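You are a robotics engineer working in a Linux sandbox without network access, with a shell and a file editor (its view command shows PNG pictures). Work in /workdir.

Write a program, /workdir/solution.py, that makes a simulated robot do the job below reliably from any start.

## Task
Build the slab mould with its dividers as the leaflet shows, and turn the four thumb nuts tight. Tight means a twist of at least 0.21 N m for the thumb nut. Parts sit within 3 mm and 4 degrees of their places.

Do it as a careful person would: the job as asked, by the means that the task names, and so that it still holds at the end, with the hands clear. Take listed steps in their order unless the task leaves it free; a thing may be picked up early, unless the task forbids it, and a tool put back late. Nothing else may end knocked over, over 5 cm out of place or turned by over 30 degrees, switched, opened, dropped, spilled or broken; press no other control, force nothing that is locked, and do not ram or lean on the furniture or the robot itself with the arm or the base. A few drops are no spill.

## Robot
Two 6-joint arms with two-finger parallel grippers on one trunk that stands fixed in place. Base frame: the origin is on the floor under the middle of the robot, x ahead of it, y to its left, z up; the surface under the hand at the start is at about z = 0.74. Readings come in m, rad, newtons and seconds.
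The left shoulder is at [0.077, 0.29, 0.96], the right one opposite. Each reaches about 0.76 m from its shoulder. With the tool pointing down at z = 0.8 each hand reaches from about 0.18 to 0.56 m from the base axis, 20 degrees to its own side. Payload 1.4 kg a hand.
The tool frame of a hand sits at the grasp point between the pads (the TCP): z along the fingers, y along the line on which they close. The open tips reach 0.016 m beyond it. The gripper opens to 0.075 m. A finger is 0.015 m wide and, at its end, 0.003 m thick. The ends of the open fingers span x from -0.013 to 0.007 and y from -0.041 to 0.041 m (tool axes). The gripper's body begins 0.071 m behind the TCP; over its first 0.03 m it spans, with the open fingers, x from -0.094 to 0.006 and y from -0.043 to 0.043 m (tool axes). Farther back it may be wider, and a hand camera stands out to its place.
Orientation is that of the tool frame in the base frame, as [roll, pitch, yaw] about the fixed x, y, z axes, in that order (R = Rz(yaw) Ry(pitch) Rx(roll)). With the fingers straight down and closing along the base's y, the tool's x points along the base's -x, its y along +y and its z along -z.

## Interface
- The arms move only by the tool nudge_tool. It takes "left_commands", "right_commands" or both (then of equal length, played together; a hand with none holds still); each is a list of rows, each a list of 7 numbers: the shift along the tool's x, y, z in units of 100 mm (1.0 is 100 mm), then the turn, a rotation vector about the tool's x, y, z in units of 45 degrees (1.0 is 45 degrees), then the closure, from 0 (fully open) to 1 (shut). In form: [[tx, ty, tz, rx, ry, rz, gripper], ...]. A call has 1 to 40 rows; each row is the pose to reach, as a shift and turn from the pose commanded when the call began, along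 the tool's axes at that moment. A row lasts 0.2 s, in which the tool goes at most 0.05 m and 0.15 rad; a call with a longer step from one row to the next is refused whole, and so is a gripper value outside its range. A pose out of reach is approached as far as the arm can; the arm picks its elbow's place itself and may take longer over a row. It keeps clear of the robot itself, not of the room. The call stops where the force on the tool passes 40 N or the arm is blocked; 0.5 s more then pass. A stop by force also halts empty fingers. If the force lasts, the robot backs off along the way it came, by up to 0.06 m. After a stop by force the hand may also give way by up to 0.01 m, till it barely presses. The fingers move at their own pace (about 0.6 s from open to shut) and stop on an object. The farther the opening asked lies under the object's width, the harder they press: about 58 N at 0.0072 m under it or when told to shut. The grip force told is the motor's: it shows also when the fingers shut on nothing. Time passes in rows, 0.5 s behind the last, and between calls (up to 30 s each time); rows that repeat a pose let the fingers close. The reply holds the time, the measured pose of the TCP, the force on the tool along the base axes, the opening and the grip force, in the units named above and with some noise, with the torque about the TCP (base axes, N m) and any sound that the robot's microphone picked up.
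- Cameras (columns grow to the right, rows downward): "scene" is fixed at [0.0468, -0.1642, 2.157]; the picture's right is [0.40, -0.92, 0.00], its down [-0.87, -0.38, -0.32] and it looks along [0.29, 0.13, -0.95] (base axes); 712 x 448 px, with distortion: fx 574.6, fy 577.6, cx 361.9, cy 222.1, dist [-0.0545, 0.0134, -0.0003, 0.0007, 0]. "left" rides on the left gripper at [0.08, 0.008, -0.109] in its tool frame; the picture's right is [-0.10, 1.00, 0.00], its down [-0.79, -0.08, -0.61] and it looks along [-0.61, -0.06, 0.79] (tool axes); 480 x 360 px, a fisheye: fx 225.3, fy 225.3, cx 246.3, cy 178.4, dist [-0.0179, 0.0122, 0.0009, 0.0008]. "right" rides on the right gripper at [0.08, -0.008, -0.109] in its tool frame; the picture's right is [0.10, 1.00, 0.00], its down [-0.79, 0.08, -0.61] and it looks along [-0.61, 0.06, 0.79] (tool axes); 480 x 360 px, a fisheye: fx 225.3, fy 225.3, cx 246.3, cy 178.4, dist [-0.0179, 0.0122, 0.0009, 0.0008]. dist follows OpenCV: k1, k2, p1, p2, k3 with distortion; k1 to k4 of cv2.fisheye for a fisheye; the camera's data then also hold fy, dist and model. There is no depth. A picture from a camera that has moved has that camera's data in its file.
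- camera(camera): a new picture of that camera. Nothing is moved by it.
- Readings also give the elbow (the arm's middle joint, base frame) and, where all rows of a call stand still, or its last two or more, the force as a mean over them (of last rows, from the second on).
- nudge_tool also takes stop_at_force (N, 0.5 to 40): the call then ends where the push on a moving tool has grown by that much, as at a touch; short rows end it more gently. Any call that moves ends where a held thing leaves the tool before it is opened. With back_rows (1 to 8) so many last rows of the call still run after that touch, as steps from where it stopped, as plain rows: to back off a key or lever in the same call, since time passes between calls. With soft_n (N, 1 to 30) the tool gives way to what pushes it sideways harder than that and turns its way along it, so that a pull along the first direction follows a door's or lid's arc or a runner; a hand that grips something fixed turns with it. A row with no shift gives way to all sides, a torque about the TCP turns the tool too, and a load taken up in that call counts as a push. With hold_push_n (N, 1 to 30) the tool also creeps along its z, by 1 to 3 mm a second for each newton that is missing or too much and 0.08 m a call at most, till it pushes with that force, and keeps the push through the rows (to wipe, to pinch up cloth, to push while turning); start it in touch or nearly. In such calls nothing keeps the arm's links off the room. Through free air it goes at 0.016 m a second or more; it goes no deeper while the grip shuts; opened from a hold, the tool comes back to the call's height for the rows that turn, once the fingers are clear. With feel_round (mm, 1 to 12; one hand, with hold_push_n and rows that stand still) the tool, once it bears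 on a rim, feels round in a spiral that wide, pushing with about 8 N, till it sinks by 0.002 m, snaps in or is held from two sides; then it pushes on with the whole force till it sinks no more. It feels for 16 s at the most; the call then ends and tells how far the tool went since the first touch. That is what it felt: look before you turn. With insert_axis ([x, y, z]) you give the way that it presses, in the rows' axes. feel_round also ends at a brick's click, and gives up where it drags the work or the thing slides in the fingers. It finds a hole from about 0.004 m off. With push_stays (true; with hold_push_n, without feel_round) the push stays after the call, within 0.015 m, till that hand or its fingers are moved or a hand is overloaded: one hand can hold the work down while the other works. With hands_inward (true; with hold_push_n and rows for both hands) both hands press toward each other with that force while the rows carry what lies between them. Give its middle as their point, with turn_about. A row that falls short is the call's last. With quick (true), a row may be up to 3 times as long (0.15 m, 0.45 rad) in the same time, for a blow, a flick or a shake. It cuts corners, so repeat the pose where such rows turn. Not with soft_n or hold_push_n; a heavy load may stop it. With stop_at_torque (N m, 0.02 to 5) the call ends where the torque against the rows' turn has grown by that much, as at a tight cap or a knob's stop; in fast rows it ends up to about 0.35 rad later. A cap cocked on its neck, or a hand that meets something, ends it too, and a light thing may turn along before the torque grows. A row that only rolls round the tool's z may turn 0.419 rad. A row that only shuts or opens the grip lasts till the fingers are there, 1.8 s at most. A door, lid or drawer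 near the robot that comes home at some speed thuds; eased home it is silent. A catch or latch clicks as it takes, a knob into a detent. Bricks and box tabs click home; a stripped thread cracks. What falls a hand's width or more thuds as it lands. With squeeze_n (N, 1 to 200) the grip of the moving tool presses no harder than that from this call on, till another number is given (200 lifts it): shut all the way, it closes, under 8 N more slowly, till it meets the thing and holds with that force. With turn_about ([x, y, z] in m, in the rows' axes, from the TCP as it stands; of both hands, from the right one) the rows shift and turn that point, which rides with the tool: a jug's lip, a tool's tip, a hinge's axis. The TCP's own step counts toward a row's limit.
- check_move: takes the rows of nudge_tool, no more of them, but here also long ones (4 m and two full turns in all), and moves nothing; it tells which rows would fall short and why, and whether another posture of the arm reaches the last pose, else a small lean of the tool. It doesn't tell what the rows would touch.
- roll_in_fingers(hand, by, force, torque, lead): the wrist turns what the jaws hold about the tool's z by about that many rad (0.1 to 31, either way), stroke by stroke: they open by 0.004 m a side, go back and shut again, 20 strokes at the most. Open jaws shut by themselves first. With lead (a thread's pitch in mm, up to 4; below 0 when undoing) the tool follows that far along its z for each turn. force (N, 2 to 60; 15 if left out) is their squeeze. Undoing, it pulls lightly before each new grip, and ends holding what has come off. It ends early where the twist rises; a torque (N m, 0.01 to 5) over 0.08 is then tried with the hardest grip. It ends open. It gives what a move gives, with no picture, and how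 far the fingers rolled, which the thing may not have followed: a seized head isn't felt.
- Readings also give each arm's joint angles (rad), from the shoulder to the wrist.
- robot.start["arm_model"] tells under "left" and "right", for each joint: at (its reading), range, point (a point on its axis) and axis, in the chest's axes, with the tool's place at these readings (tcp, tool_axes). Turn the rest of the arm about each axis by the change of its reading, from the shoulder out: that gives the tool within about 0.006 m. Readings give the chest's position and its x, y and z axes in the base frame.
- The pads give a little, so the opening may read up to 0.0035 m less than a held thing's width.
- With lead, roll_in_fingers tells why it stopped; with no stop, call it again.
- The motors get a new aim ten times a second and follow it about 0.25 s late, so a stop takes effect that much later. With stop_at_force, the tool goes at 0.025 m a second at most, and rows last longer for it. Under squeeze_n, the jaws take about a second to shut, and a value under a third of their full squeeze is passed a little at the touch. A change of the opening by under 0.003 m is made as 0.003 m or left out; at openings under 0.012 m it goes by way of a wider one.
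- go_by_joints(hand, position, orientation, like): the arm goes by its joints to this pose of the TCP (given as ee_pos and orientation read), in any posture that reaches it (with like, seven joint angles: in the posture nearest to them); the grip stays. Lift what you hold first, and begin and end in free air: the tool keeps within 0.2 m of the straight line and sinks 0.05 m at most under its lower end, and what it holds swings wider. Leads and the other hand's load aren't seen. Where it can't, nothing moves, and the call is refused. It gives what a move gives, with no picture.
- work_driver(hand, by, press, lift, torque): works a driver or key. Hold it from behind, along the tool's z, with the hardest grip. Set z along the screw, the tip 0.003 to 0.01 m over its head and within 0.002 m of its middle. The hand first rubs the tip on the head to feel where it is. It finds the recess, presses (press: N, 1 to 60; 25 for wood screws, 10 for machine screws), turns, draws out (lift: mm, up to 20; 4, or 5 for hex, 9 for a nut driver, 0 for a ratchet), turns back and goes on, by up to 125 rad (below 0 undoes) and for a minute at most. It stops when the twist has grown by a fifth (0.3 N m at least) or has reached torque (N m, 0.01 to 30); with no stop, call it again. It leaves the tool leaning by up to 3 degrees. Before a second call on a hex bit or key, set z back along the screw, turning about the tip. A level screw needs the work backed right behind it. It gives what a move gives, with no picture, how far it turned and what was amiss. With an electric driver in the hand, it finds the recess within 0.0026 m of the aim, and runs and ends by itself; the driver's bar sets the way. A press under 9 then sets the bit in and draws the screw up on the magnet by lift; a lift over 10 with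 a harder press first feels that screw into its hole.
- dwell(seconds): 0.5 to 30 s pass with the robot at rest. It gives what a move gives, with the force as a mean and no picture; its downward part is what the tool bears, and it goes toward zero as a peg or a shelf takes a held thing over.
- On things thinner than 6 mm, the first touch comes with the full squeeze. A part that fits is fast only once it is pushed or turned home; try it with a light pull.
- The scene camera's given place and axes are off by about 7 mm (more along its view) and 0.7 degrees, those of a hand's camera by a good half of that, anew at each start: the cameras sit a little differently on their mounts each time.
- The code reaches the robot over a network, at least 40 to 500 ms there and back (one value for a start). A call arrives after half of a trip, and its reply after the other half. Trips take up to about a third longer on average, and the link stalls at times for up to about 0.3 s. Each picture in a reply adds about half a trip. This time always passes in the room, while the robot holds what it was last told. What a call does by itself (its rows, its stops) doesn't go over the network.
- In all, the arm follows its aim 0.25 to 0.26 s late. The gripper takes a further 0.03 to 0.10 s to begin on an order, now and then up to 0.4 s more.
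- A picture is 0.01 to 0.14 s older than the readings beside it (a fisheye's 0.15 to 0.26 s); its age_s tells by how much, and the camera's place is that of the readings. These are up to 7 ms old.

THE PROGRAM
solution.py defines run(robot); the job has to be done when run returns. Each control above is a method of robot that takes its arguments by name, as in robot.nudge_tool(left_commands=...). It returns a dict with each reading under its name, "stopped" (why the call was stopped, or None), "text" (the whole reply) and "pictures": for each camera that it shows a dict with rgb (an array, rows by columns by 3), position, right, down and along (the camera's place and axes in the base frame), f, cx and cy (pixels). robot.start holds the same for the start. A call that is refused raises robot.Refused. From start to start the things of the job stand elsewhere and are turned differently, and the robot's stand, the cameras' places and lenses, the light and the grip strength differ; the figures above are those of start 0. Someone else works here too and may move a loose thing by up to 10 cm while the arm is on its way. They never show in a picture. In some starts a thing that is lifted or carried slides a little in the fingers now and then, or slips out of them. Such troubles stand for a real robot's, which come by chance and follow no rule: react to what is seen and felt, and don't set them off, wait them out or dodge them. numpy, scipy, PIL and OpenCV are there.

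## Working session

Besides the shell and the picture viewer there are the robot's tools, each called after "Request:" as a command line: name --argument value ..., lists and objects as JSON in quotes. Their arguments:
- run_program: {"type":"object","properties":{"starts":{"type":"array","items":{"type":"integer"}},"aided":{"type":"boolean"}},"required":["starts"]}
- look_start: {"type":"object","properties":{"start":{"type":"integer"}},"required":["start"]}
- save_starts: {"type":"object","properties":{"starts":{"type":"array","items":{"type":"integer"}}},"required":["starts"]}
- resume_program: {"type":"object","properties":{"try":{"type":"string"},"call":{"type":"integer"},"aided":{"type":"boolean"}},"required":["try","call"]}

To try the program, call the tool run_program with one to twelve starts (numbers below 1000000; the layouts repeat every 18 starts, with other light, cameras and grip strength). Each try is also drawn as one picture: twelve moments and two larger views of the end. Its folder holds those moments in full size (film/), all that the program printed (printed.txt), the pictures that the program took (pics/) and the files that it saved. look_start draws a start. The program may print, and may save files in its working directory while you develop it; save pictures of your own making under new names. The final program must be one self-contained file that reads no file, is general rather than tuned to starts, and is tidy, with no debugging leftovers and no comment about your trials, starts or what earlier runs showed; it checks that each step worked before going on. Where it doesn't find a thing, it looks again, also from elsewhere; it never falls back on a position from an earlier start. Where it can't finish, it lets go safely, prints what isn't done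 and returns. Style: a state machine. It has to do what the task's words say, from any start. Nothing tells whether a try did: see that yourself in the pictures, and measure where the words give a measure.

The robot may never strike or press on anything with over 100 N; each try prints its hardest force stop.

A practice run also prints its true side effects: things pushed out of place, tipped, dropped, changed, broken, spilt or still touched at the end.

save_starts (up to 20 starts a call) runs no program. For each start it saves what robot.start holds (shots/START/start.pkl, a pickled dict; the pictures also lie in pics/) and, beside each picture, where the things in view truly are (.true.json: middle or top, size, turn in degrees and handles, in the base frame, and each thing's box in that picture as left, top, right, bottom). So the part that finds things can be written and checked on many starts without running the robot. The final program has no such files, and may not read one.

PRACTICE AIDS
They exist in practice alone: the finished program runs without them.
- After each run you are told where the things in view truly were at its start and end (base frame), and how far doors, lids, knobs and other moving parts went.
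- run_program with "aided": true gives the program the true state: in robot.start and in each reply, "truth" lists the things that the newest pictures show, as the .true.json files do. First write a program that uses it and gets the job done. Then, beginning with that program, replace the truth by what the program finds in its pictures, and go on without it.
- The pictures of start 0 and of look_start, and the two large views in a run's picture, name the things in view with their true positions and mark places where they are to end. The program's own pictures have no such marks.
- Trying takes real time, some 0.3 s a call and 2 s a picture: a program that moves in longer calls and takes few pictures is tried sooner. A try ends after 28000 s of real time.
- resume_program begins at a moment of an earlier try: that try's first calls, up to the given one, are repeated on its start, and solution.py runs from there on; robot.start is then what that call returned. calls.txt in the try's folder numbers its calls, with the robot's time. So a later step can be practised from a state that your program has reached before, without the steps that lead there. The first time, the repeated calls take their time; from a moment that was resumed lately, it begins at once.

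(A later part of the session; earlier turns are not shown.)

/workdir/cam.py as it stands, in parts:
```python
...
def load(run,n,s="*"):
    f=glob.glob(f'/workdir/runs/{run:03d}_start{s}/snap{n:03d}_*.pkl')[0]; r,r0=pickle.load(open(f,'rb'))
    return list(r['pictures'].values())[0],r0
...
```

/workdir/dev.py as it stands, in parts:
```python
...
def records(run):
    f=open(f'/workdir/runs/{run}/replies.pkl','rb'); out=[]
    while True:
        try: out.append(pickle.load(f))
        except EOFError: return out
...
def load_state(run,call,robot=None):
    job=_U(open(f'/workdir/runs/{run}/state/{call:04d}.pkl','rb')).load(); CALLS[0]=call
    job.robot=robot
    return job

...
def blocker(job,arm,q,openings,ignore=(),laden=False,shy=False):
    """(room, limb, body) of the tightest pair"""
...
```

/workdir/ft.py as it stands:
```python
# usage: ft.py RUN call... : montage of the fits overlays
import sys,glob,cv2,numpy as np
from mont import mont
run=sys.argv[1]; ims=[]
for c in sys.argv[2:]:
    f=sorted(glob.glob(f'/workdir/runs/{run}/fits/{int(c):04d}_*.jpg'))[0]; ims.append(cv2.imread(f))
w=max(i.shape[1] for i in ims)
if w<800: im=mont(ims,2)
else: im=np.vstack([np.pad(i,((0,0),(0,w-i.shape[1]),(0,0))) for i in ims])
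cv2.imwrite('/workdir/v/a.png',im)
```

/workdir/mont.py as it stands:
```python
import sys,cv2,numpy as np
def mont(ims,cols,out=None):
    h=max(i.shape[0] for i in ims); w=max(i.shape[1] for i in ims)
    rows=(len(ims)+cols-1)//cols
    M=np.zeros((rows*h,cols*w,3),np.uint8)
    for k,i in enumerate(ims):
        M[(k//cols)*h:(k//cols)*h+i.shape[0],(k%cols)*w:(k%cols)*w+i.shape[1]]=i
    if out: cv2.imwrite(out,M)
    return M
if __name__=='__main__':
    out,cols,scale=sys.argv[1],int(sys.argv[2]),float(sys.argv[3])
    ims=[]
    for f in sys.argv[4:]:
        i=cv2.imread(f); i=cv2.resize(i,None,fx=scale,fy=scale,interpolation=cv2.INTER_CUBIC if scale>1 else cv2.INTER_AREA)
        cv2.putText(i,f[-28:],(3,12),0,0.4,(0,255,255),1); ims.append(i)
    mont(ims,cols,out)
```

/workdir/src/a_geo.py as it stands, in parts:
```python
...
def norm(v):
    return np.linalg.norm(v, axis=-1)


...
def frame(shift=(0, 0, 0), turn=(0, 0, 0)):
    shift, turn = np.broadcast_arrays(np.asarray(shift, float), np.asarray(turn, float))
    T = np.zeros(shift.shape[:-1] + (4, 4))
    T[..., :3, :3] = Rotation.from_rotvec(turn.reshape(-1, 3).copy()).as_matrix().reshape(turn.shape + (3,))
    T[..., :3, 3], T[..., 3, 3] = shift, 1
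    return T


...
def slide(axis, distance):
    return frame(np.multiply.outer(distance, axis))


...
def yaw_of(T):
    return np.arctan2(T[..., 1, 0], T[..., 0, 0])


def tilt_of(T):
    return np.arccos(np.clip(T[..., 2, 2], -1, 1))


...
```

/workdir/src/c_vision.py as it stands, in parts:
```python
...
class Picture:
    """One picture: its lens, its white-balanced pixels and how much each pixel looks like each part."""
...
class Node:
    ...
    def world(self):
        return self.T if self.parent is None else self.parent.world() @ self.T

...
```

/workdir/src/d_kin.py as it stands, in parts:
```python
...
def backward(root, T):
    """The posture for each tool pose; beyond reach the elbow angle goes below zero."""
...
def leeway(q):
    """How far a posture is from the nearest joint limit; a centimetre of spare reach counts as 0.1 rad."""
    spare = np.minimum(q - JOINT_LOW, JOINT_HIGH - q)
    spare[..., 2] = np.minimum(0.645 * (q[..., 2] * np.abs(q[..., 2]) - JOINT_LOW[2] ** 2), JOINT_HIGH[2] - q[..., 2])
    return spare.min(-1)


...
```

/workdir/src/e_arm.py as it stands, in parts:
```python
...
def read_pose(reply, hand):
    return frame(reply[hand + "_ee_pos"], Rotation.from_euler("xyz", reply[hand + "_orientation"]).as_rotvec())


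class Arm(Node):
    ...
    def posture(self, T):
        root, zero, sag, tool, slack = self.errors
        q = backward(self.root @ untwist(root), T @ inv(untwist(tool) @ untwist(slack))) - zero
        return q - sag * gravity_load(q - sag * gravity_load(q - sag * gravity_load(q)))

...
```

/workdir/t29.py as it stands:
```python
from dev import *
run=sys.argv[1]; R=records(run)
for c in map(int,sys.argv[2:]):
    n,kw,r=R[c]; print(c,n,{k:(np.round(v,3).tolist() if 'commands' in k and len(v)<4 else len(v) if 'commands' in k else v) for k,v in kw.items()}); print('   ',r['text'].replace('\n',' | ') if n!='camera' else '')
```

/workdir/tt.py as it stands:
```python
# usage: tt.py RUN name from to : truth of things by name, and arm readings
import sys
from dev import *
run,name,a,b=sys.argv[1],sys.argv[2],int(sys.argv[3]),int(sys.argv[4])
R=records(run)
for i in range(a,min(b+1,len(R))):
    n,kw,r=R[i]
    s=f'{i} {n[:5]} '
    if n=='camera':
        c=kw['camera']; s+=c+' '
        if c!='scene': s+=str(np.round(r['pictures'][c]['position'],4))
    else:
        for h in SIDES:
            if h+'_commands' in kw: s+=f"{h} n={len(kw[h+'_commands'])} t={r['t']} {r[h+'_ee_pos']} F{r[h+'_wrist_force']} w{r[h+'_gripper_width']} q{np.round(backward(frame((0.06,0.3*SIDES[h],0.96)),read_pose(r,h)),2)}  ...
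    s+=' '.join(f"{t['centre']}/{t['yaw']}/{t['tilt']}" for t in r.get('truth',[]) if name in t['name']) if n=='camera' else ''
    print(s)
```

```bash
cd /workdir; grep -n -E "TROUBLE|grasp |checked|goal" runs/023_start116/log.txt | cut -c1-190
```

```text
129:[13] goal base [ 0.553 -0.099] 95 [ 0.443 -0.069] 95
131:[13] grasp thumb nut [0.368 0.012 0.74 ] right cost 1.0 along -1 tilt 10 lean 0 to [ 0.37  -0.272  0.74 ] False
140:[22] TROUBLE put_down the thumb nut has slipped out of the right hand 
165:[33] goal base [ 0.552 -0.098] 95 [ 0.442 -0.068] 95
167:[33] grasp thumb nut [ 0.391 -0.064  0.74 ] right cost 1.0 along -1 tilt 10 lean 0 to [ 0.371 -0.366  0.74 ] False
174:[35] TROUBLE pick the thumb nut is not where it was 
199:[46] goal base [ 0.552 -0.098] 95 [ 0.442 -0.068] 95
201:[46] grasp thumb nut [ 0.371 -0.134  0.74 ] right cost 0.6 along 0 tilt 5 lean 0 to [ 0.373 -0.259  0.74 ] False
216:[62] goal base [ 0.552 -0.098] 95 [ 0.442 -0.068] 95
218:[62] grasp thumb nut [ 0.398 -0.183  0.74 ] right cost 0.7 along 0 tilt 5 lean 0 to [ 0.395 -0.37   0.74 ] False
232:[78] goal base [ 0.552 -0.098] 95 [ 0.442 -0.068] 95
234:[78] grasp thumb nut [ 0.417 -0.235  0.74 ] right cost 0.5 along -2 tilt 15 lean 0 to [ 0.423 -0.276  0.74 ] False
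253:[94] goal base [ 0.552 -0.098] 95 [ 0.442 -0.068] 95
266:[112] goal rack [ 0.53  -0.382] -93 [ 0.53  -0.382] -77
268:[112] grasp thumb nut [ 0.424 -0.275  0.74 ] right cost 0.4 along 0 tilt 10 lean 0 to [ 0.43  -0.245  0.74 ] False
288:[128] goal rack [ 0.53  -0.383] -93 [ 0.53  -0.382] -77
303:[140] grasp end wall [0.574 0.146 0.74 ] left cost 1.5 along 10 tilt 25 lean 0 to [0.443 0.039 0.756] True
329:[167] checked end wall True [ 1.2 -0.4  0.3  0.  -0.2 -0.2]
333:[167] grasp end wall [0.782 0.227 0.74 ] left cost 7.3 along 71 tilt 50 lean 0 to [ 0.504 -0.1    0.756] False
345:[178] TROUBLE put_down the end wall has slipped out of the left hand 
371:[202] grasp end wall [ 0.484 -0.089  0.762] right cost 9.6 along -4 tilt 45 lean 32 to [ 0.456 -0.18   0.756] True
381:[206] TROUBLE pick the end wall is not where it was 
399:[217] grasp end wall [ 0.487 -0.089  0.764] right cost 2.6 along 1 tilt 90 lean 0 to [ 0.487 -0.089  0.824] True
409:[225] TROUBLE pick the end wall is not between the fingers 
414:[230] grasp end wall [ 0.48  -0.087  0.761] right cost 3.0 along 11 tilt 90 lean 0 to [ 0.48  -0.087  0.821] True
424:[238] TROUBLE pick the end wall is not between the fingers 
429:[243] grasp end wall [ 0.489 -0.088  0.761] right cost 3.4 along 12 tilt 90 lean 0 to [ 0.489 -0.088  0.821] True
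439:[251] TROUBLE pick the end wall is not between the fingers 
444:[256] grasp end wall [ 0.501 -0.088  0.757] right cost 3.3 along 37 tilt 90 lean 0 to [ 0.501 -0.088  0.817] True
452:[263] TROUBLE pick the end wall is not between the fingers 
457:[268] grasp end wall [ 0.505 -0.092  0.76 ] right cost 3.7 along 11 tilt 90 lean 0 to [ 0.505 -0.092  0.82 ] True
464:[277] TROUBLE pick the end wall is not between the fingers 
469:[282] grasp end wall [ 0.513 -0.092  0.756] right cost 4.8 along 12 tilt 90 lean 0 to [ 0.513 -0.092  0.816] True
480:[289] TROUBLE pick the end wall is not between the fingers 
485:[294] grasp end wall [ 0.518 -0.091  0.755] right cost 5.0 along 36 tilt 90 lean 0 to [ 0.518 -0.091  0.815] True
491:[302] TROUBLE pick the end wall is not between the fingers 
496:[307] grasp end wall [ 0.517 -0.094  0.759] right cost 3.8 along 10 tilt 90 lean 0 to [ 0.517 -0.094  0.819] True
501:[314] TROUBLE pick the end wall is not between the fingers 
506:[319] grasp end wall [ 0.522 -0.095  0.762] right cost 3.1 along 11 tilt 90 lean 0 to [ 0.522 -0.095  0.822] True
513:[321] TROUBLE pick the end wall is not where it was 
537:[332] grasp end wall [ 0.554 -0.103  0.755] right cost 2.8 along -26 tilt 40 lean 0 to [ 0.456 -0.18   0.756] True
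556:[356] checked end wall True [-0.2 -0.5  0.3 -0.5 -0.1  0. ]
560:[356] grasp side wall [ 0.463 -0.396  0.746] right cost 1.5 along -1 tilt 10 lean 0 to [ 0.376 -0.075  0.756] True
589:[388] checked side wall True [-0.1  1.4 -0.   0.5 -0.2  0.1]
593:[388] grasp side wall [ 0.508 -0.388  0.746] right cost 2.7 along -11 tilt 20 lean 0 to [ 0.524 -0.065  0.756] True
689:[488] TROUBLE fit the side wall does not go in 
701:[500] grasp side wall [ 0.6   -0.137  0.74 ] right cost 7.2 along -74 tilt 30 lean 0 to [ 0.525 -0.065  0.756] True
738:[534] checked side wall True [ 0.1  0.2  0.3 -0.5  0.2 -0. ]
742:[534] grasp long divider [ 0.553 -0.381  0.746] right cost 2.1 along -9 tilt 0 lean 0 to [ 0.427 -0.07   0.756] True
771:[566] checked long divider True [ 0.7 -0.6  0.5  0.4  0.   0.1]
775:[566] grasp long divider [ 0.599 -0.374  0.746] right cost 4.2 along -11 tilt 20 lean 0 to [ 0.475 -0.068  0.756] True
811:[600] checked long divider True [ 0.9 -0.1  0.5  0.1  0.3 -0. ]
815:[600] grasp short divider [0.421 0.22  0.746] left cost 1.4 along -8 tilt 20 lean 0 to [ 0.447 -0.01   0.756] True
840:[634] checked short divider True [-0.   0.   0.7 -1.2 -0.2 -0.2]
844:[634] grasp short divider [0.423 0.179 0.746] left cost 1.8 along -8 tilt 25 lean 0 to [ 0.449 -0.05   0.756] True
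873:[667] checked short divider True [-0.3  0.3  0.3 -0.4 -0.5 -0.3]
877:[667] grasp short divider [0.428 0.099 0.746] right cost 2.2 along -3 tilt 30 lean 0 to [ 0.454 -0.13   0.756] True
908:[701] checked short divider True [-0.2  0.3  0.9 -0.  -0.2  0.2]
912:[701] grasp short divider [0.425 0.139 0.746] left cost 2.4 along -3 tilt 35 lean 0 to [ 0.452 -0.09   0.756] True
943:[735] checked short divider True [-0.1  0.5  0.3 -0.1 -0.3 -0.3]
975:[752] grasp clamp bar [ 0.626 -0.088  0.74 ] right cost 3.3 along -26 tilt 45 lean 0 to [ 0.525 -0.065  0.801] True
1006:[776] checked clamp bar True [ 0.6  0.2 -0.1 -0.9  0.2  0. ]
1043:[793] grasp clamp bar [ 0.658 -0.07   0.74 ] right cost 5.4 along -48 tilt 45 lean 0 to [ 0.378 -0.074  0.801] True
1068:[817] checked clamp bar True [ 0.   1.  -0.2 -0.3  0.3  0.2]
1072:[817] grasp thumb nut [ 0.398 -0.369  0.74 ] right cost 1.0 along -1 tilt 10 lean 0 to [ 0.385 -0.186  0.813] True
1090:[837] checked thumb nut True [-0.2 -0.5  5.2  0.2  0.  -0. ]
1124:[903] grasp thumb nut [ 0.391 -0.319  0.74 ] right cost 1.3 along -1 tilt 20 lean 0 to [ 0.532 -0.177  0.813] True
1142:[925] checked thumb nut True [-0.2  0.2  5.6 -0.  -0.1  0. ]
1184:[992] grasp thumb nut [ 0.375 -0.259  0.74 ] right cost 1.5 along 1 tilt 15 lean 0 to [0.372 0.037 0.813] True
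1206:[1012] checked thumb nut True [ 0.1 -0.7  5.4  0.1  0.1 -0. ]
1263:[1087] grasp short divider [ 0.464 -0.13   0.756] right cost 0.5 along 7 tilt 15 lean 0 to [ 0.457 -0.13   0.756] True
1275:[1095] TROUBLE pick the short divider is not where it was 
1294:[1116] TROUBLE find the base is not in sight 
1310:[1137] TROUBLE find the base is not in sight 
1326:[1158] TROUBLE find the base is not in sight 
1342:[1179] TROUBLE find the base is not in sight 
1362:[1200] TROUBLE find the base is not in sight 
1380:[1221] TROUBLE find the base is not in sight 
1396:[1242] TROUBLE find the base is not in sight 
1416:[1262] TROUBLE find the base is not in sight 
1432:[1283] TROUBLE find the base is not in sight 
1448:[1304] TROUBLE find the base is not in sight 
1465:[1325] TROUBLE find the base is not in sight 
1481:[1346] TROUBLE find the base is not in sight 
```

View /workdir/runs/023_start116/film.png

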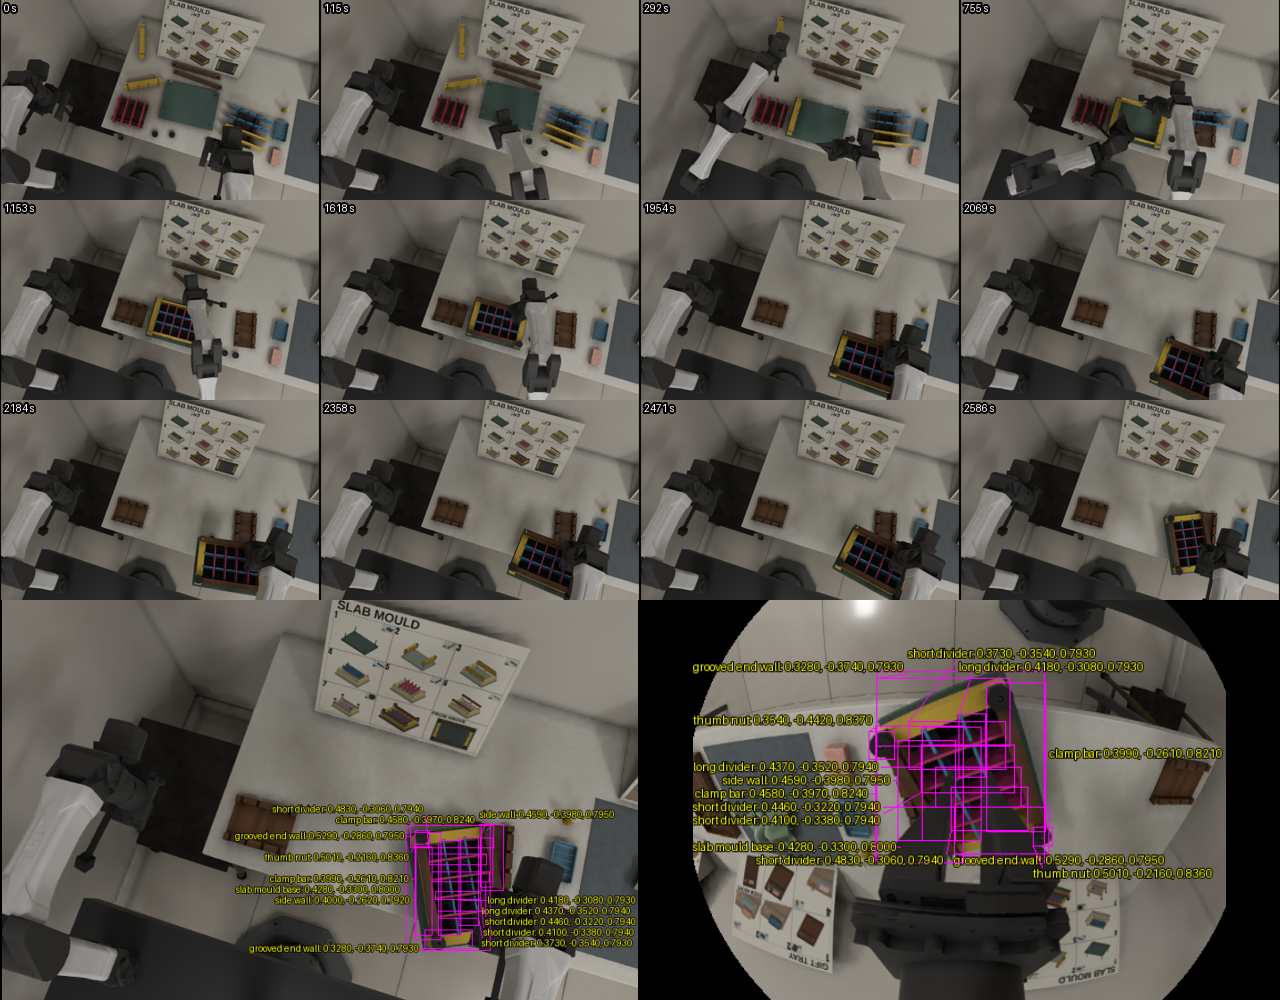

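```bash
cd /workdir; sed -n '1200,1222p;1236,1280p' runs/023_start116/log.txt | cut -c1-200
```

```text
[1006]     miss [-0.1 -0.3 -1.1] [0.1 0.3 1.1] [  3.  20. -31.   6.  -8.  23.]
[1007] threaded 1.4 [-0.5 -1.1  1.4  0.1  0.1 -0.2] [ 4.3  4.2 -2.5] [0.1, -0.4, 0.2]
[1010] == check t 1680.9
[1012] fit 2.1 thumb:0.67/39 long :0.51/100 long :0.54/96 short:0.22/27 short:0.63/70
[1012]   poor [('short divider', 1.0)]
[1012] fit 2.1 thumb:0.67/39 long :0.52/100 long :0.54/96 short:0.63/70
[1012] checked thumb nut True [ 0.1 -0.7  5.4  0.1  0.1 -0. ]
[1012] == choose t 1680.9
[1012] == screw t 1680.9
[1015] fit 1.6 base:0.14/51 side :0.00/36 long :0.71/92 short:0.52/54 short:0.52/83 thumb:0.67/33
[1015]   poor [('base', 1.0), ('side wall', 1.0)]
[1015] fit 1.7 long :0.71/92 short:0.54/54 short:0.51/83 thumb:0.61/33
[1017] fit 1.5 base:0.13/52 side :0.14/36 long :0.72/92 short:0.38/42 short:0.49/85 short:0.76/88 thumb:0.67/33
[1017]   poor [('base', 1.0), ('side wall', 1.0), ('short divider', 0.44)]
[1017] fit 1.5 long :0.72/92 short:0.49/85 short:0.77/88 thumb:0.67/33
[1018]     miss [-0.5  0.7 -0.4] [0.6 0.7 0.4] [-8.  1. -2.  5.  3. -9.]
[1020] stroke 0.65 None 0.02 [-3. -1.  2.  3.  2.  6.]
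[1024] stroke 1.31 None 0.05 [-2. -6.  6. -6.  5.  7.]
[1028] stroke 1.96 None 0.06 [-4. -3.  3. -4. 10.  5.]
[1032] stroke 2.61 None 0.06 [ -3.  -6.   9. -11.   6.   1.]
[1036] stroke 3.26 None 0.01 [-3. -6.  7. -7.  6. 11.]
[1040] stroke 3.92 None 0.04 [-2. -4.  4. -6.  5.  4.]
[1044] stroke 4.57 None 0.02 [ -4.  -7.  10. -12.   7.   6.]
[1070]   tighten 32.0 0.28 [-3.  2. -2.  2. -2. 46.] 135.0 [-0.1, 1.8, 0.4]
[1071]   tighten 34.0 0.33 [-3.  2. -3.  4. -2. 48.] 133.1 [1.2, -1.5, 2.7]
[1072]   tighten 36.0 0.4 [-3.  1. -2.  1. -2. 48.] 131.1 [-1.5, 3.0, -0.8]
[1073]   tighten 38.0 0.41 [-5.  5. -7.  8.  0. 53.] 129.5 [1.5, -1.7, 3.2]
[1074]   tighten 40.0 0.39 [-5.  2. -3.  4.  1. 53.] 127.4 [-0.5, 0.8, -0.4]
[1075]   tighten 42.0 0.42 [-5.  3. -6.  8.  1. 55.] 125.6 [0.7, 0.2, 0.9]
[1076]   tighten 44.0 0.48 [-4.  2. -5.  6. -1. 58.] 123.7 [0.5, 1.7, 0.9]
[1079] == choose t 1852.5
[1079] == find t 1852.5
[1079] viewpoint right 1.4 [-0.12  0.17  1.37  1.67 -0.02 -0.1 ]
[1080] fit 0.9 thumb:0.65/34
[1080] viewpoint left 1.89 [-1.09  0.9   0.88  0.68  0.83  0.42]
[1082] fit 1.8 long :0.73/94 short:0.79/82 short:0.60/85 thumb:0.58/9 thumb:0.65/26
[1083] viewpoint right 1.97 [ 0.35  0.41  1.56  0.79 -0.12 -0.79]
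[1085] fit 2.0 rack:0.50/22 side :0.17/3 long :0.77/98 short:0.67/8 short:0.67/8 end w:0.58/48 clamp:0.72/143 thumb:0.78/32
[1087]   candidate short divider [ 0.464 -0.008] 4 0.6
[1087]   candidate short divider [ 0.488 -0.006] 4 0.5
[1087]   candidate short divider [ 0.44 -0.01] 4 0.48
[1087]   locate short divider [ 0.456 -0.13   0.757] [0. 0. 1.] 0.89 256
[1087]   locate short divider [ 0.456 -0.13   0.802] [ 0. -0. -1.] 0.89 245
[1087]   locate short divider [ 0.454 -0.13   0.758] [-0. -0.  1.] 0.89 260
[1087]   locate short divider [ 0.454 -0.132  0.803] [-0.  0. -1.] 0.85 258
[1087]   locate short divider [ 0.465 -0.132  0.803] [-0.   0.1 -1. ] 0.9 244
[1087]   locate short divider [ 0.466 -0.128  0.758] [-0.  -0.1  1. ] 0.94 263
[1087] == choose t 1870.5
[1087] == plan t 1870.5
[1087] == pick t 1870.5
[1087] grasp short divider [ 0.464 -0.13   0.756] right cost 0.5 along 7 tilt 15 lean 0 to [ 0.457 -0.13   0.756] True
[1089] fit 2.1 rack:0.64/163 long :0.56/122 end w:0.57/76 thumb:0.52/29 thumb:0.50/6
[1091] fit 3.2 rack:0.64/156 long :0.55/120 short:0.79/67 end w:0.56/80 thumb:0.48/29 thumb:0.50/7
[1092]     miss [-0.6  0.4  0.1] [0.7 0.5 0.2] [-0.  8. -6. -3. -5. 15.]
[1093] gripped [3.2]
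[1095]   relocalising 0.15
[1095] fit 2.0 base:0.00/70 rack:0.72/191 side :0.23/65 long :0.03/114 long :0.01/104 rack:0.77/53 short:0.18/55 short:0.00/80 short:0.00/79 short:0.01/74 end w:0.00/71 end w:0.00/95 clamp:0.06/142 cl
[1095]   poor [('base', 1.0), ('side wall', 1.0), ('long divider', 0.1), ('long divider', 0.7), ('short divider', 0.21), ('short divider', 0.14), ('short divider', 0.19), ('short divider', 0.5), ('end
[1095] fit 1.1 rack:0.72/190 rack:0.76/54 thumb:0.00/7
[1095] fit 0.9 base:0.00/68 rack:0.72/190 side :0.28/65 long :0.02/114 long :0.02/103 rack:0.76/54 short:0.18/55 short:0.00/81 short:0.00/80 short:0.01/75 end w:0.00/71 end w:0.00/92 clamp:0.04/142 cl
[1095]   poor [('base', 1.0), ('side wall', 1.0), ('long divider', 0.11), ('long divider', 0.71), ('short divider', 0.21), ('short divider', 0.14), ('short divider', 0.17), ('short divider', 0.5), ('e
[1095] fit 0.1 rack:0.72/190 rack:0.76/54 thumb:0.00/7
[1095] TROUBLE pick the short divider is not where it was 
[1095] == recover t 1884.4
[1098] == choose t 1890.3
[1098] == find t 1890.3
[1098] viewpoint left 1.74 [-0.48  0.24  1.7   0.45 -0.55 -0.65]
[1100]   relocalising 0.14
```

```bash
cd /workdir; export OMP_NUM_THREADS=1 OPENBLAS_NUM_THREADS=1; grep -n -B12 -A3 "met something" runs/023_start109/log.txt | grep -v "candidate\|locate" | cut -c1-260; cd runs/022_start116/pics; python3 ../../../mont.py /workdir/v/a.png 3 1 886_left.png 887_right.png 890_left.png 892_left.png 899_left.png 905_right.png 924_left.png 926_left.png 938_left.png; for f in 886_left 890_left 892_left 899_left 905_right 924_left 926_left 938_left; do echo $f $(python3 -c "
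import json; d=json.load(open('$f.json')); print(d['position'],d['along'],d['right'])"); done
```

```text
113-[13] fit 1.4 rack:0.60/374 long :0.76/402 rack:0.69/699 short:0.71/520
114-[13] clutter 431 -558 52 76 20
115-[13] clutter 557 -562 76 104 20
116-[13] clutter 664 -561 20 57 12
117-[13] == choose t 20.7
118-[13] == arrange t 20.7
119-[13] goal base [ 0.535 -0.106] 92 [ 0.41  -0.086] 91
120-[13] == pick t 20.7
121-[13] grasp thumb nut [0.374 0.02  0.74 ] left cost 0.5 along 0 tilt 5 lean 0 to [0.356 0.091 0.74 ] False
122-[15] fit 2.3 short:0.72/39 short:0.74/19 short:0.49/49 end w:0.00/7
123-[17] fit 0.8 short:0.75/20 short:0.62/52
124-[18] nudge_tool t: 47.2 | left_ee_pos: [0.3813, 0.004, 0.7788] | left_orientation: [-3.091, 0.145, -2.825] | left_wrist_force: [-1.6, 1.2, -0.4] | left_ft_torque: [0.03, 0.02, 0.0] | left_gripper_width: 0.0499 | left_gripper_force: 0.1 | left_joint angles:
125:[18] TROUBLE pick the hand has met something 
126-[18] == recover t 47.2
127-[22] == choose t 56.3
128-[22] == arrange t 56.3
886_left [0.2393, 0.3326, 1.0882] [0.6837, -0.0797, -0.7254] [0.1122, 0.9937, -0.0034]
890_left [0.4673, -0.0769, 0.9541] [0.6059, 0.544, -0.5805] [-0.7677, 0.5915, -0.2469]
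892_left [0.4378, -0.0607, 0.9442] [0.4393, 0.6574, -0.6123] [-0.8479, 0.5286, -0.0409]
899_left [0.4275, -0.0384, 0.9663] [0.7925, 0.3138, -0.523] [-0.4473, 0.8819, -0.1486]
905_right [0.3529, -0.2314, 1.111] [0.5961, 0.5849, -0.55] [0.2361, 0.527, 0.8164]
924_left [0.4177, -0.002, 0.9482] [0.8546, 0.0685, -0.5148] [-0.1289, 0.9882, -0.0825]
926_left [0.417, -0.0077, 0.9435] [0.8555, 0.0611, -0.5142] [-0.124, 0.9883, -0.0888]
938_left [0.4376, -0.05, 0.9576] [0.8441, 0.3795, -0.3787] [-0.4566, 0.8792, -0.1364]
```

View /workdir/v/a.png

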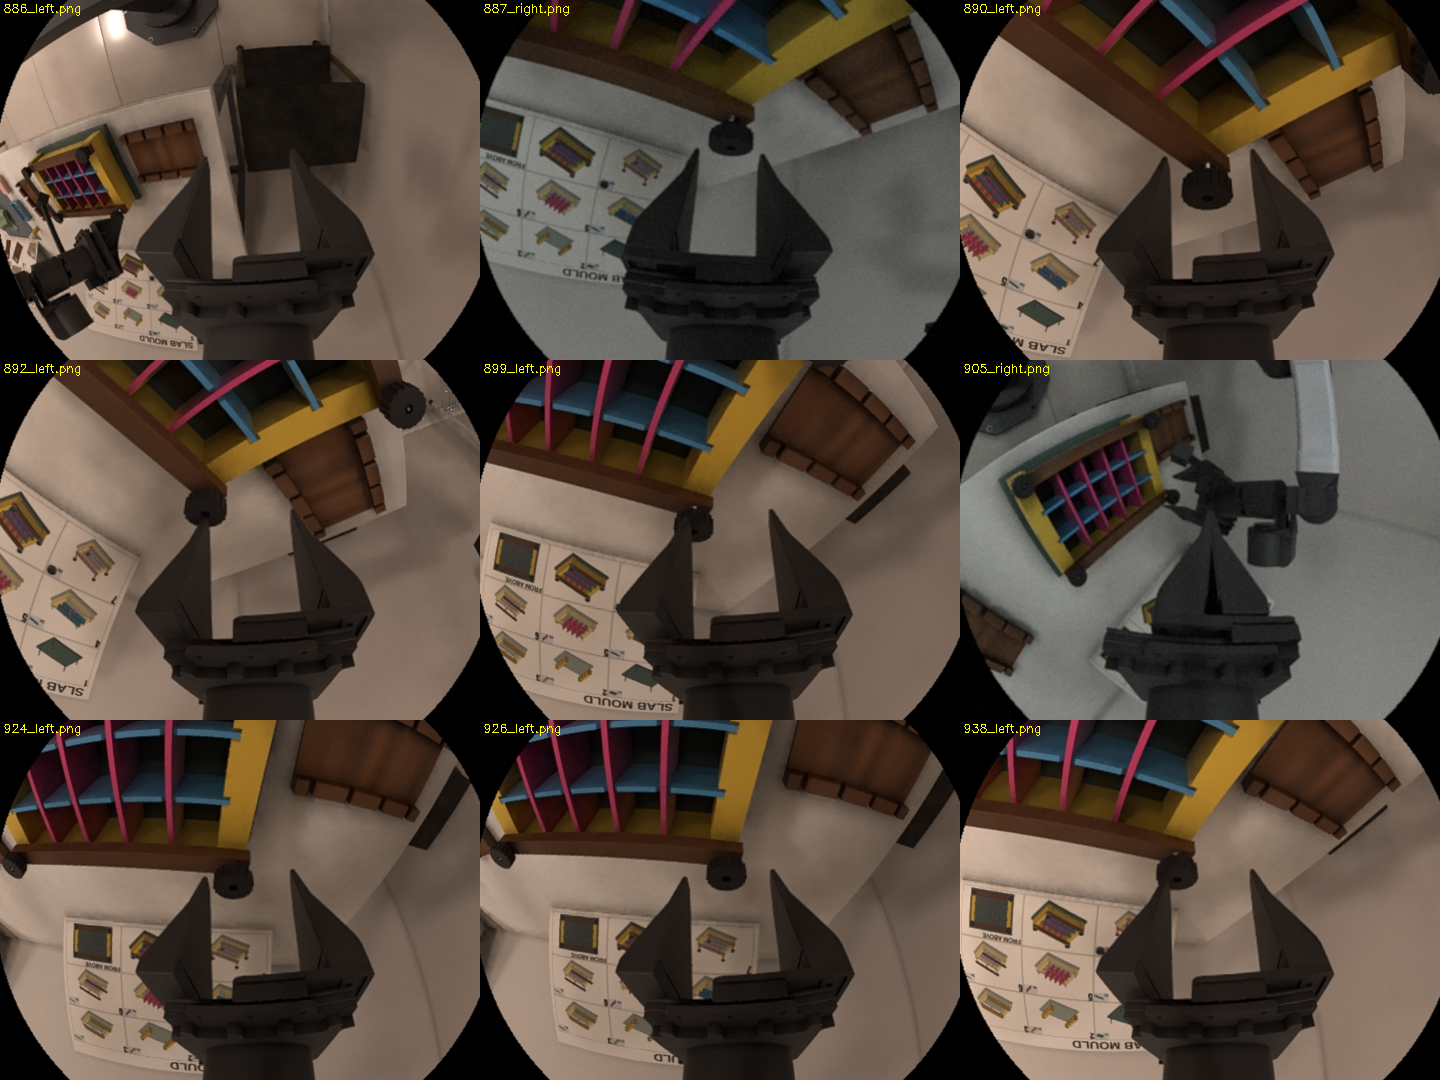

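```bash
cd /workdir; export OMP_NUM_THREADS=1 OPENBLAS_NUM_THREADS=1; cat > t40.py <<'EOF'
# postures behind the hand pictures of a clean run: t40.py RUN from to
from dev import *
import re
run,a,b=sys.argv[1],int(sys.argv[2]),int(sys.argv[3])
R=records('023_start116'); r0=R[0][2]
mount={h:inv(read_pose(r0,h))@Picture(r0['pictures'][h]).given for h in SIDES}
for f in sorted(glob.glob(f'runs/{run}/pics/*.json'),key=lambda f:int(os.path.basename(f).split('_')[0])):
    n,h=os.path.basename(f)[:-5].split('_')[:2]
    if h not in SIDES or not a<=int(n)<=b: continue
    d=json.load(open(f)); T=frame(d['position'],Rotation.from_matrix(np.stack([d['right'],d['down'],d['along']],1)).as_rotvec())@inv(mount[h])
    q=backward(frame((0.06,0.3*SIDES[h],0.96)),T); print(n,h,T[:3,3].round(3),'tilt',round(180-tilt_of(T)/DEG),q.round(2),leeway(q).round(2))
EOF
python3 t40.py 022_start116 780 950; grep -n "goal\|fit\b" runs/023_start116/log.txt | head -3; python3 t29.py 023_start109 18 | cut -c1-900; python3 tt.py 023_start109 "thumb" 14 19 | cut -c1-250
```

```text
783 right [ 0.381 -0.328  0.822] tilt 11 [-0.08  0.36  1.81  0.8  -0.08  0.27] 0.97
785 right [0.373 0.011 0.87 ] tilt 11 [ 0.78  0.7   1.06  1.19  0.04 -0.13] 0.59
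788 right [0.375 0.015 0.857] tilt 11 [ 0.78  0.73  1.06  1.16  0.04 -0.13] 0.61
795 left [0.333 0.321 0.991] tilt 6 [ 0.08  0.08  1.45  1.51 -0.02  0.1 ] 0.26
796 right [0.371 0.011 0.849] tilt 11 [ 0.78  0.72  1.11  1.13  0.04 -0.13] 0.64
800 left [0.363 0.007 0.87 ] tilt 6 [-0.66  0.48  1.44  1.11 -0.03 -1.92] 0.14
802 left [0.366 0.006 0.858] tilt 6 [-0.65  0.51  1.46  1.07 -0.03 -1.92] 0.14
866 right [ 0.362 -0.287  0.798] tilt 34 [-0.14  0.44  1.85  0.97  0.58 -1.63] 0.42
868 right [ 0.363 -0.286  0.781] tilt 35 [-0.14  0.48  1.88  0.89  0.6  -1.63] 0.42
872 right [ 0.362 -0.286  0.823] tilt 35 [-0.14  0.37  1.82  1.06  0.6  -1.63] 0.42
875 right [0.518 0.023 0.865] tilt 31 [ 0.62  0.88  0.83  0.88 -0.02  0.03] 0.43
878 right [0.521 0.024 0.851] tilt 32 [ 0.62  0.89  0.87  0.82 -0.03  0.05] 0.48
886 left [0.33  0.322 0.989] tilt 6 [ 0.08  0.07  1.47  1.51 -0.02  0.09] 0.27
887 right [0.519 0.022 0.848] tilt 32 [ 0.62  0.89  0.89  0.81 -0.03  0.04] 0.49
890 left [ 0.549 -0.005  0.874] tilt 21 [-0.55  1.15  0.25  1.47  0.24 -1.56] 0.02
892 left [0.496 0.027 0.86 ] tilt 15 [-0.56  1.05  0.46  1.59  0.25 -1.67] 0.12
899 left [0.534 0.003 0.894] tilt 22 [-0.56  1.11  0.25  1.48  0.23 -1.12] 0.02
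905 right [ 0.431 -0.15   1.038] tilt 57 [0.01 0.55 1.   1.57 1.   0.36] 0.2
924 left [0.532 0.007 0.877] tilt 22 [-0.55  1.09  0.34  1.37  0.17 -0.76] 0.06
926 left [0.531 0.    0.872] tilt 22 [-0.56  1.11  0.33  1.36  0.17 -0.77] 0.05
938 left [0.551 0.    0.904] tilt 31 [-0.59  1.12  0.19  1.45  0.39 -1.13] 0.01
944 right [ 0.415 -0.256  0.903] tilt 32 [-0.1   0.43  1.44  1.18  0.56 -0.24] 0.59
123:[13] fit 4.8 rack:0.54/433 long :0.74/445 rack:0.66/658 short:0.79/548
129:[13] goal base [ 0.553 -0.099] 95 [ 0.443 -0.069] 95
132:[15] fit 1.6 short:0.72/50 short:0.71/14 short:0.75/12 end w:0.50/8 clamp:0.71/14
18 nudge_tool {'left_commands': 4, 'stop_at_force': 16}
    t: 47.2 | left_ee_pos: [0.3813, 0.004, 0.7788] | left_orientation: [-3.091, 0.145, -2.825] | left_wrist_force: [-1.6, 1.2, -0.4] | left_ft_torque: [0.03, 0.02, 0.0] | left_gripper_width: 0.0499 | left_gripper_force: 0.1 | left_joint angles: [0.696, 0.799, 0.0, 1.513, 0.709, 1.665, 1.004] | left_elbow: [0.221, 0.166, 1.1439] | right_ee_pos: [0.3205, -0.3303, 0.9897] | right_orientation: [-3.138, 0.003, 3.135] | right_wrist_force: [-0.9, -0.4, 0.5] | right_ft_torque: [0.02, -0.03, 0.04] | right_gripper_width: 0.0 | right_gripper_force: 39.9 | right_joint angles: [-0.098, 0.126, 0.0, 1.653, 1.36, 1.574, -0.091] | right_elbow: [0.113, -0.305, 1.222] | left joints allow a turn about the tool's z of: [3.142, -1.047] | chest position: [-0.0001, -0.0002, 0.9599] | chest axes: [[1.0, 0.0, 0.0], [0.0, 1.0, 0.0], [0.0, 0.0, 1.0]] | stopped in row 3 (left hand): the force on the tool changed by 
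14 nudge left n=16 t=42.4 [0.3828, 0.0046, 0.8017] F[-0.7, 0.7, 0.6] w0.0499 q[-0.69  0.77  1.23  1.03  0.09 -1.  ] 
15 camer left [ 0.2891 -0.0117  0.8976][0.354, 0.22, 0.748]/68.0/0 [0.411, -0.114, 0.748]/-80.0/0 [0.4, -0.046, 0.748]/-148.0/0
16 nudge left n=3 t=44.7 [0.3817, 0.0023, 0.7883] F[0.0, 0.1, 0.2] w0.0499 q[-0.7   0.79  1.25  0.98  0.09 -1.  ] 
17 camer left [ 0.2878 -0.0139  0.884 ][0.354, 0.22, 0.748]/68.0/0 [0.411, -0.114, 0.748]/-80.0/0 [0.4, -0.046, 0.748]/-148.0/0
18 nudge left n=4 t=47.2 [0.3813, 0.004, 0.7788] F[-1.6, 1.2, -0.4] w0.0499 q[-0.7   0.8   1.27  0.95  0.1  -1.  ] 
19 nudge left n=1 t=48.3 [0.3813, 0.004, 0.7788] F[-1.0, 0.9, 0.3] w0.0499 q[-0.7   0.8   1.27  0.95  0.1  -1.  ] right n=1 t=48.3 [0.3206, -0.331, 0.9898] F[-1.0, 0.1, -1.1] w0.0 q[-0.1   0.13  1.41  1.6  -0.   -0.09] 
```

```bash
cd /workdir; export OMP_NUM_THREADS=1 OPENBLAS_NUM_THREADS=1; sed -n '126,150p' runs/023_start109/log.txt | cut -c1-200; python3 ft.py 023_start109 15 17 24 26
```

```text
[18] == recover t 47.2
[22] == choose t 56.3
[22] == arrange t 56.3
[22] goal base [ 0.535 -0.106] 92 [ 0.41  -0.086] 92
[22] == pick t 56.3
[22] grasp thumb nut [0.374 0.02  0.74 ] left cost 0.5 along 0 tilt 5 lean 0 to [0.351 0.094 0.74 ] False
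[24] fit 1.4 rack:0.65/94 thumb:0.76/33 thumb:0.79/14 thumb:0.72/29
[26] fit 1.2 base:0.66/125 rack:0.75/68 short:0.78/23 thumb:0.76/33 thumb:0.79/14 thumb:0.61/28
[27]     miss [ 0.3 -0.6  0. ] [0.4 0.6 0.1] [ 0. -2.  7. -4. -3. 10.]
[28] gripped [26.6]
[30] fit 1.7 base:0.79/160 rack:0.68/95 short:0.72/121 thumb:0.67/10 thumb:0.00/6 thumb:0.25/3
[30] == carry t 70.5
[30] == put_down t 70.5
[32] fit 2.0 rack:0.26/31 thumb:0.75/10
[32]   poor [('rack', 1.0)]
[32] fit 2.0 thumb:0.75/10
[32]     miss [-2.2  1.  21. ] [ 2.3  1.2 21.1] [ -1.   6. -14.  15.   2.   8.]
[33]     miss [ 0.  -1.1 -0.1] [0.1 1.2 0.2] [ 0. -0. -3.  6.  4. 12.]
[34] nudge_tool t: 79.2 | left_ee_pos: [0.3622, 0.0765, 0.7611] | left_orientation: [3.06, 0.091, 1.176] | left_wrist_force: [-0.7, -1.1, 1.7] | left_ft_torque: [0.0, -0.04, 0.02] | left_gripper_width
[38] fit 1.8 rack:0.71/35 short:0.73/52
[38] == choose t 83.4
[38] == arrange t 83.4
[38] goal base [ 0.535 -0.105] 92 [ 0.41  -0.086] 92
[38] == pick t 83.4
[38] grasp thumb nut [ 0.391 -0.045  0.74 ] right cost 0.8 along -1 tilt 10 lean 0 to [ 0.359 -0.272  0.74 ] False
```

View /workdir/v/a.png

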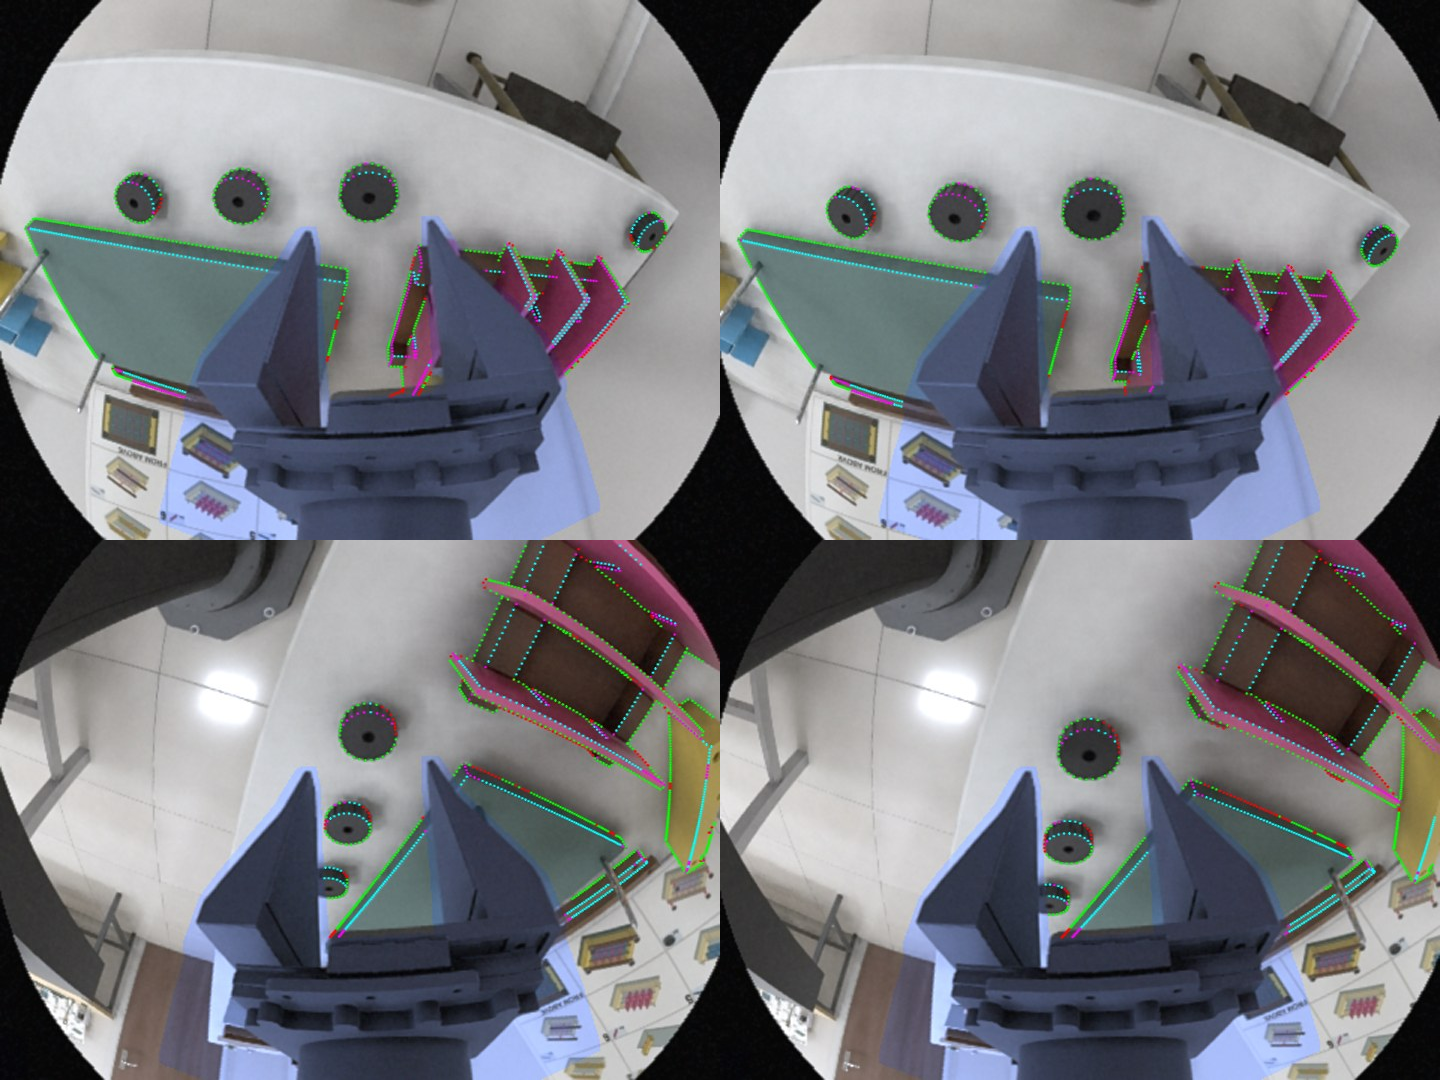

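```bash
cd /workdir; export OMP_NUM_THREADS=1 OPENBLAS_NUM_THREADS=1; cat > t41.py <<'EOF'
from dev import *
for c in (13,18):
    j=load_state('023_start109',c); 
    if c==13: g=j.grasp; nut=j.things.index(g.thing); reach=g.reach; op=g.opening
    arm=j.arms[0]; T=j.things[nut].world()@reach
    print(c,blocker(j,arm,arm.posture(slide(Z,np.linspace(0,0.04,5))@T),(op,op),[j.things[nut]]), blocker(j,arm,arm.q,(op,op)), (inv(T)@arm.T)[:3,3].round(4))
    print([ (t.world()[:2,3].round(4),round(yaw_of(t.world())/DEG,1)) for t in j.things if t.shape in (SHORT_RACK,SHORT_DIVIDER)][:2])
EOF
python3 t41.py; cat > t42.py <<'EOF'
from dev import *
for run in sorted(os.listdir('runs')):
    if not os.path.exists(f'runs/{run}/replies.pkl') or run<'015': continue
    R=records(run); out=[]
    for i,(n,kw,r) in enumerate(R):
        if n!='nudge_tool': continue
        for h in SIDES:
            if h+'_commands' in kw:
                q=backward(frame((0.06,0.3*SIDES[h],0.96)),read_pose(r,h))
                if q[2]<0.45: out.append(f"{i}{h[0]} e{q[2]:.2f} F{norm(np.array(r[h+'_wrist_force'])):.0f}{'/g' if 'stop_at_force' in kw else ''}{' STOP' if r['stopped'] else ''}")
    print(run,len(out),' | '.join([o for o in out if 'STOP' in o or float(o.split()[1][1:])<0.3 or float(o.split()[2][1:].split('/')[0])>7][:14]))
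EOF
python3 t42.py
```

```text
13 (2.7, 'gripper', 'base') (54.0, 'camera', 'base') [-0.066   0.3134 -0.2288]
[(array([0.4539, 0.1433]), np.float64(7.5)), (array([0.4618, 0.0836]), np.float64(7.4))]
18 (2.7, 'gripper', 'base') (8.0, 'fingers', 'base') [-0.0021 -0.0001 -0.0168]
[(array([0.454 , 0.1429]), np.float64(7.5)), (array([0.462 , 0.0832]), np.float64(7.4))]
015_start1 0 
015_start10 0 
015_start12 1 
015_start15 0 
015_start2 15 239r e0.14 F1 | 241r e0.12 F2 | 242r e0.18 F1 | 255r e0.14 F1 | 265r e0.27 F2 | 453r e0.11 F1
015_start3 0 
015_start4 2 
015_start5 0 
015_start6 1 
015_start7 1 
015_start8 5 122l e0.25 F9
015_start9 0 
016_start0 26 812r e0.21 F2 | 959r e0.16 F2
016_start15 25 441r e0.22 F2 | 1274l e0.25 F3/g | 1307l e0.18 F2
016_start2 1 
016_start5 4 
017_start14 29 880l e0.23 F2
017_start16 7 184r e0.21 F2
017_start2 20 240r e0.15 F3 | 706l e0.42 F3 STOP | 725l e0.29 F1
017_start5 4 
018_start16 2 
018_start17 1 
018_start22 0 
018_start26 16 369r e0.27 F1/g | 370r e0.23 F2/g | 371r e0.29 F3/g | 373r e0.14 F2 | 374r e0.10 F1 | 375r e0.10 F1 | 376r e0.11 F0 | 377r e0.12 F1 | 378r e0.15 F2 | 380r e0.23 F2
019_start22 0 
020_start22 0 
021_start22 0 
023_start109 0 
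023_start111 0 
023_start112 1 
023_start116 21 508r e0.15 F1 | 571r e0.23 F3/g | 572r e0.29 F2/g | 574r e0.29 F1 | 575r e0.19 F2
```

```bash
cd /workdir; export OMP_NUM_THREADS=1 OPENBLAS_NUM_THREADS=1; python3 t29.py 023_start109 18 | cut -c880-1500; cat > t43.py <<'EOF'
from dev import *
import re
for run in sorted(os.listdir('runs')):
    if not os.path.exists(f'runs/{run}/replies.pkl') or run<'015': continue
    R=records(run); out=[]
    for i,(n,kw,r) in enumerate(R):
        if n!='nudge_tool' or not r['stopped'] or kw.get('stop_at_force',0)!=16: continue
        for h in SIDES:
            if h+'_commands' in kw:
                q=backward(frame((0.06,0.3*SIDES[h],0.96)),read_pose(r,h))
                out.append(f"{i}{h[0]} e{q[2]:.2f} w{r[h+'_gripper_width']} g{r[h+'_gripper_force']} n{len(kw[h+'_commands'])} {r['stopped'][10:17]}")
    if out: print(run,len(out),' | '.join(out[:10]))
R=records('023_start109')
for i in (15,17,24): print(i,[(t['centre'],t['yaw'],t['tilt']) for t in R[i][2]['truth'] if 'base' in t['name'] or 'short' in t['name']])
EOF
python3 t43.py
```

```text
 the tool changed by as much as was asked; the commanded pose now lies on the row's line, as far along as the tool got
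016_start5 1 24l e1.78 w0.0265 g56.4 n3  row 3 
017_start5 1 24l e1.77 w0.0265 g57.1 n3  row 3 
023_start109 1 18l e1.27 w0.0499 g0.1 n4  row 3 
15 [([0.542, -0.108, 0.784], -89.0, 0), ([0.458, 0.2, 0.768], 7.0, 0), ([0.462, 0.161, 0.768], 7.0, 0), ([0.467, 0.121, 0.768], 7.0, 0), ([0.472, 0.081, 0.768], 7.0, 0)]
17 [([0.542, -0.108, 0.784], -89.0, 0), ([0.458, 0.2, 0.768], 7.0, 0), ([0.462, 0.161, 0.768], 7.0, 0), ([0.467, 0.121, 0.768], 7.0, 0), ([0.472, 0.081, 0.768], 7.0, 0)]
24 [([0.542, -0.108, 0.784], -89.0, 0), ([0.458, 0.2, 0.768], 7.0, 0), ([0.462, 0.161, 0.768], 7.0, 0), ([0.467, 0.121, 0.768], 7.0, 0), ([0.472, 0.081, 0.768], 7.0, 0)]
```

```bash
cd /workdir; ls runs/022_start116/film; python3 - <<'EOF'
import cv2,numpy as np
from mont import mont
def g(f):
    i=cv2.imread(f); i=((i/255.)**0.6*255).astype('u1'); return cv2.resize(i,None,fx=1.5,fy=1.5,interpolation=cv2.INTER_CUBIC)
p='runs/022_start116/pics/'
mont([g(p+n+'.png') for n in ('905_right','944_right','886_left','892_left')],2,'v/a.png')
EOF
python3 t40.py 022_start109 700 1100 | awk '$NF<0.2'
```

```text
00_0s.png
01_59s.png
02_93s.png
03_165s.png
04_266s.png
05_377s.png
06_588s.png
07_745s.png
08_916s.png
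09_1130s.png
10_1328s.png
11_1595s.png
760 right [ 0.489 -0.198  0.86 ] tilt 2 [ 0.34  0.66  1.19  1.29 -0.04 -1.92] 0.13
762 right [ 0.491 -0.2    0.85 ] tilt 2 [ 0.34  0.67  1.21  1.26 -0.04 -1.93] 0.13
852 left [0.342 0.007 0.864] tilt 5 [-0.7   0.44  1.52  1.1   0.   -1.97] 0.08
854 left [0.342 0.008 0.853] tilt 4 [-0.71  0.46  1.53  1.07  0.01 -1.99] 0.07
949 right [ 0.321 -0.332  0.987] tilt 2 [-0.09  0.14  1.41  1.6  -0.03 -0.07] 0.17
952 left [ 0.525 -0.016  0.87 ] tilt 19 [-0.61  1.18  0.2   1.61  0.29 -1.88] 0.01
958 left [ 0.517 -0.01   0.869] tilt 19 [-0.61  1.16  0.22  1.62  0.3  -1.79] 0.02
965 left [ 0.509 -0.006  0.866] tilt 17 [-0.61  1.15  0.24  1.63  0.28 -1.7 ] 0.02
967 left [ 0.513 -0.009  0.861] tilt 18 [-0.61  1.18  0.21  1.62  0.29 -1.66] 0.01
975 left [0.5   0.001 0.86 ] tilt 18 [-0.61  1.16  0.25  1.63  0.29 -1.49] 0.02
977 left [0.501 0.001 0.858] tilt 18 [-0.61  1.17  0.24  1.63  0.29 -1.5 ] 0.02
```

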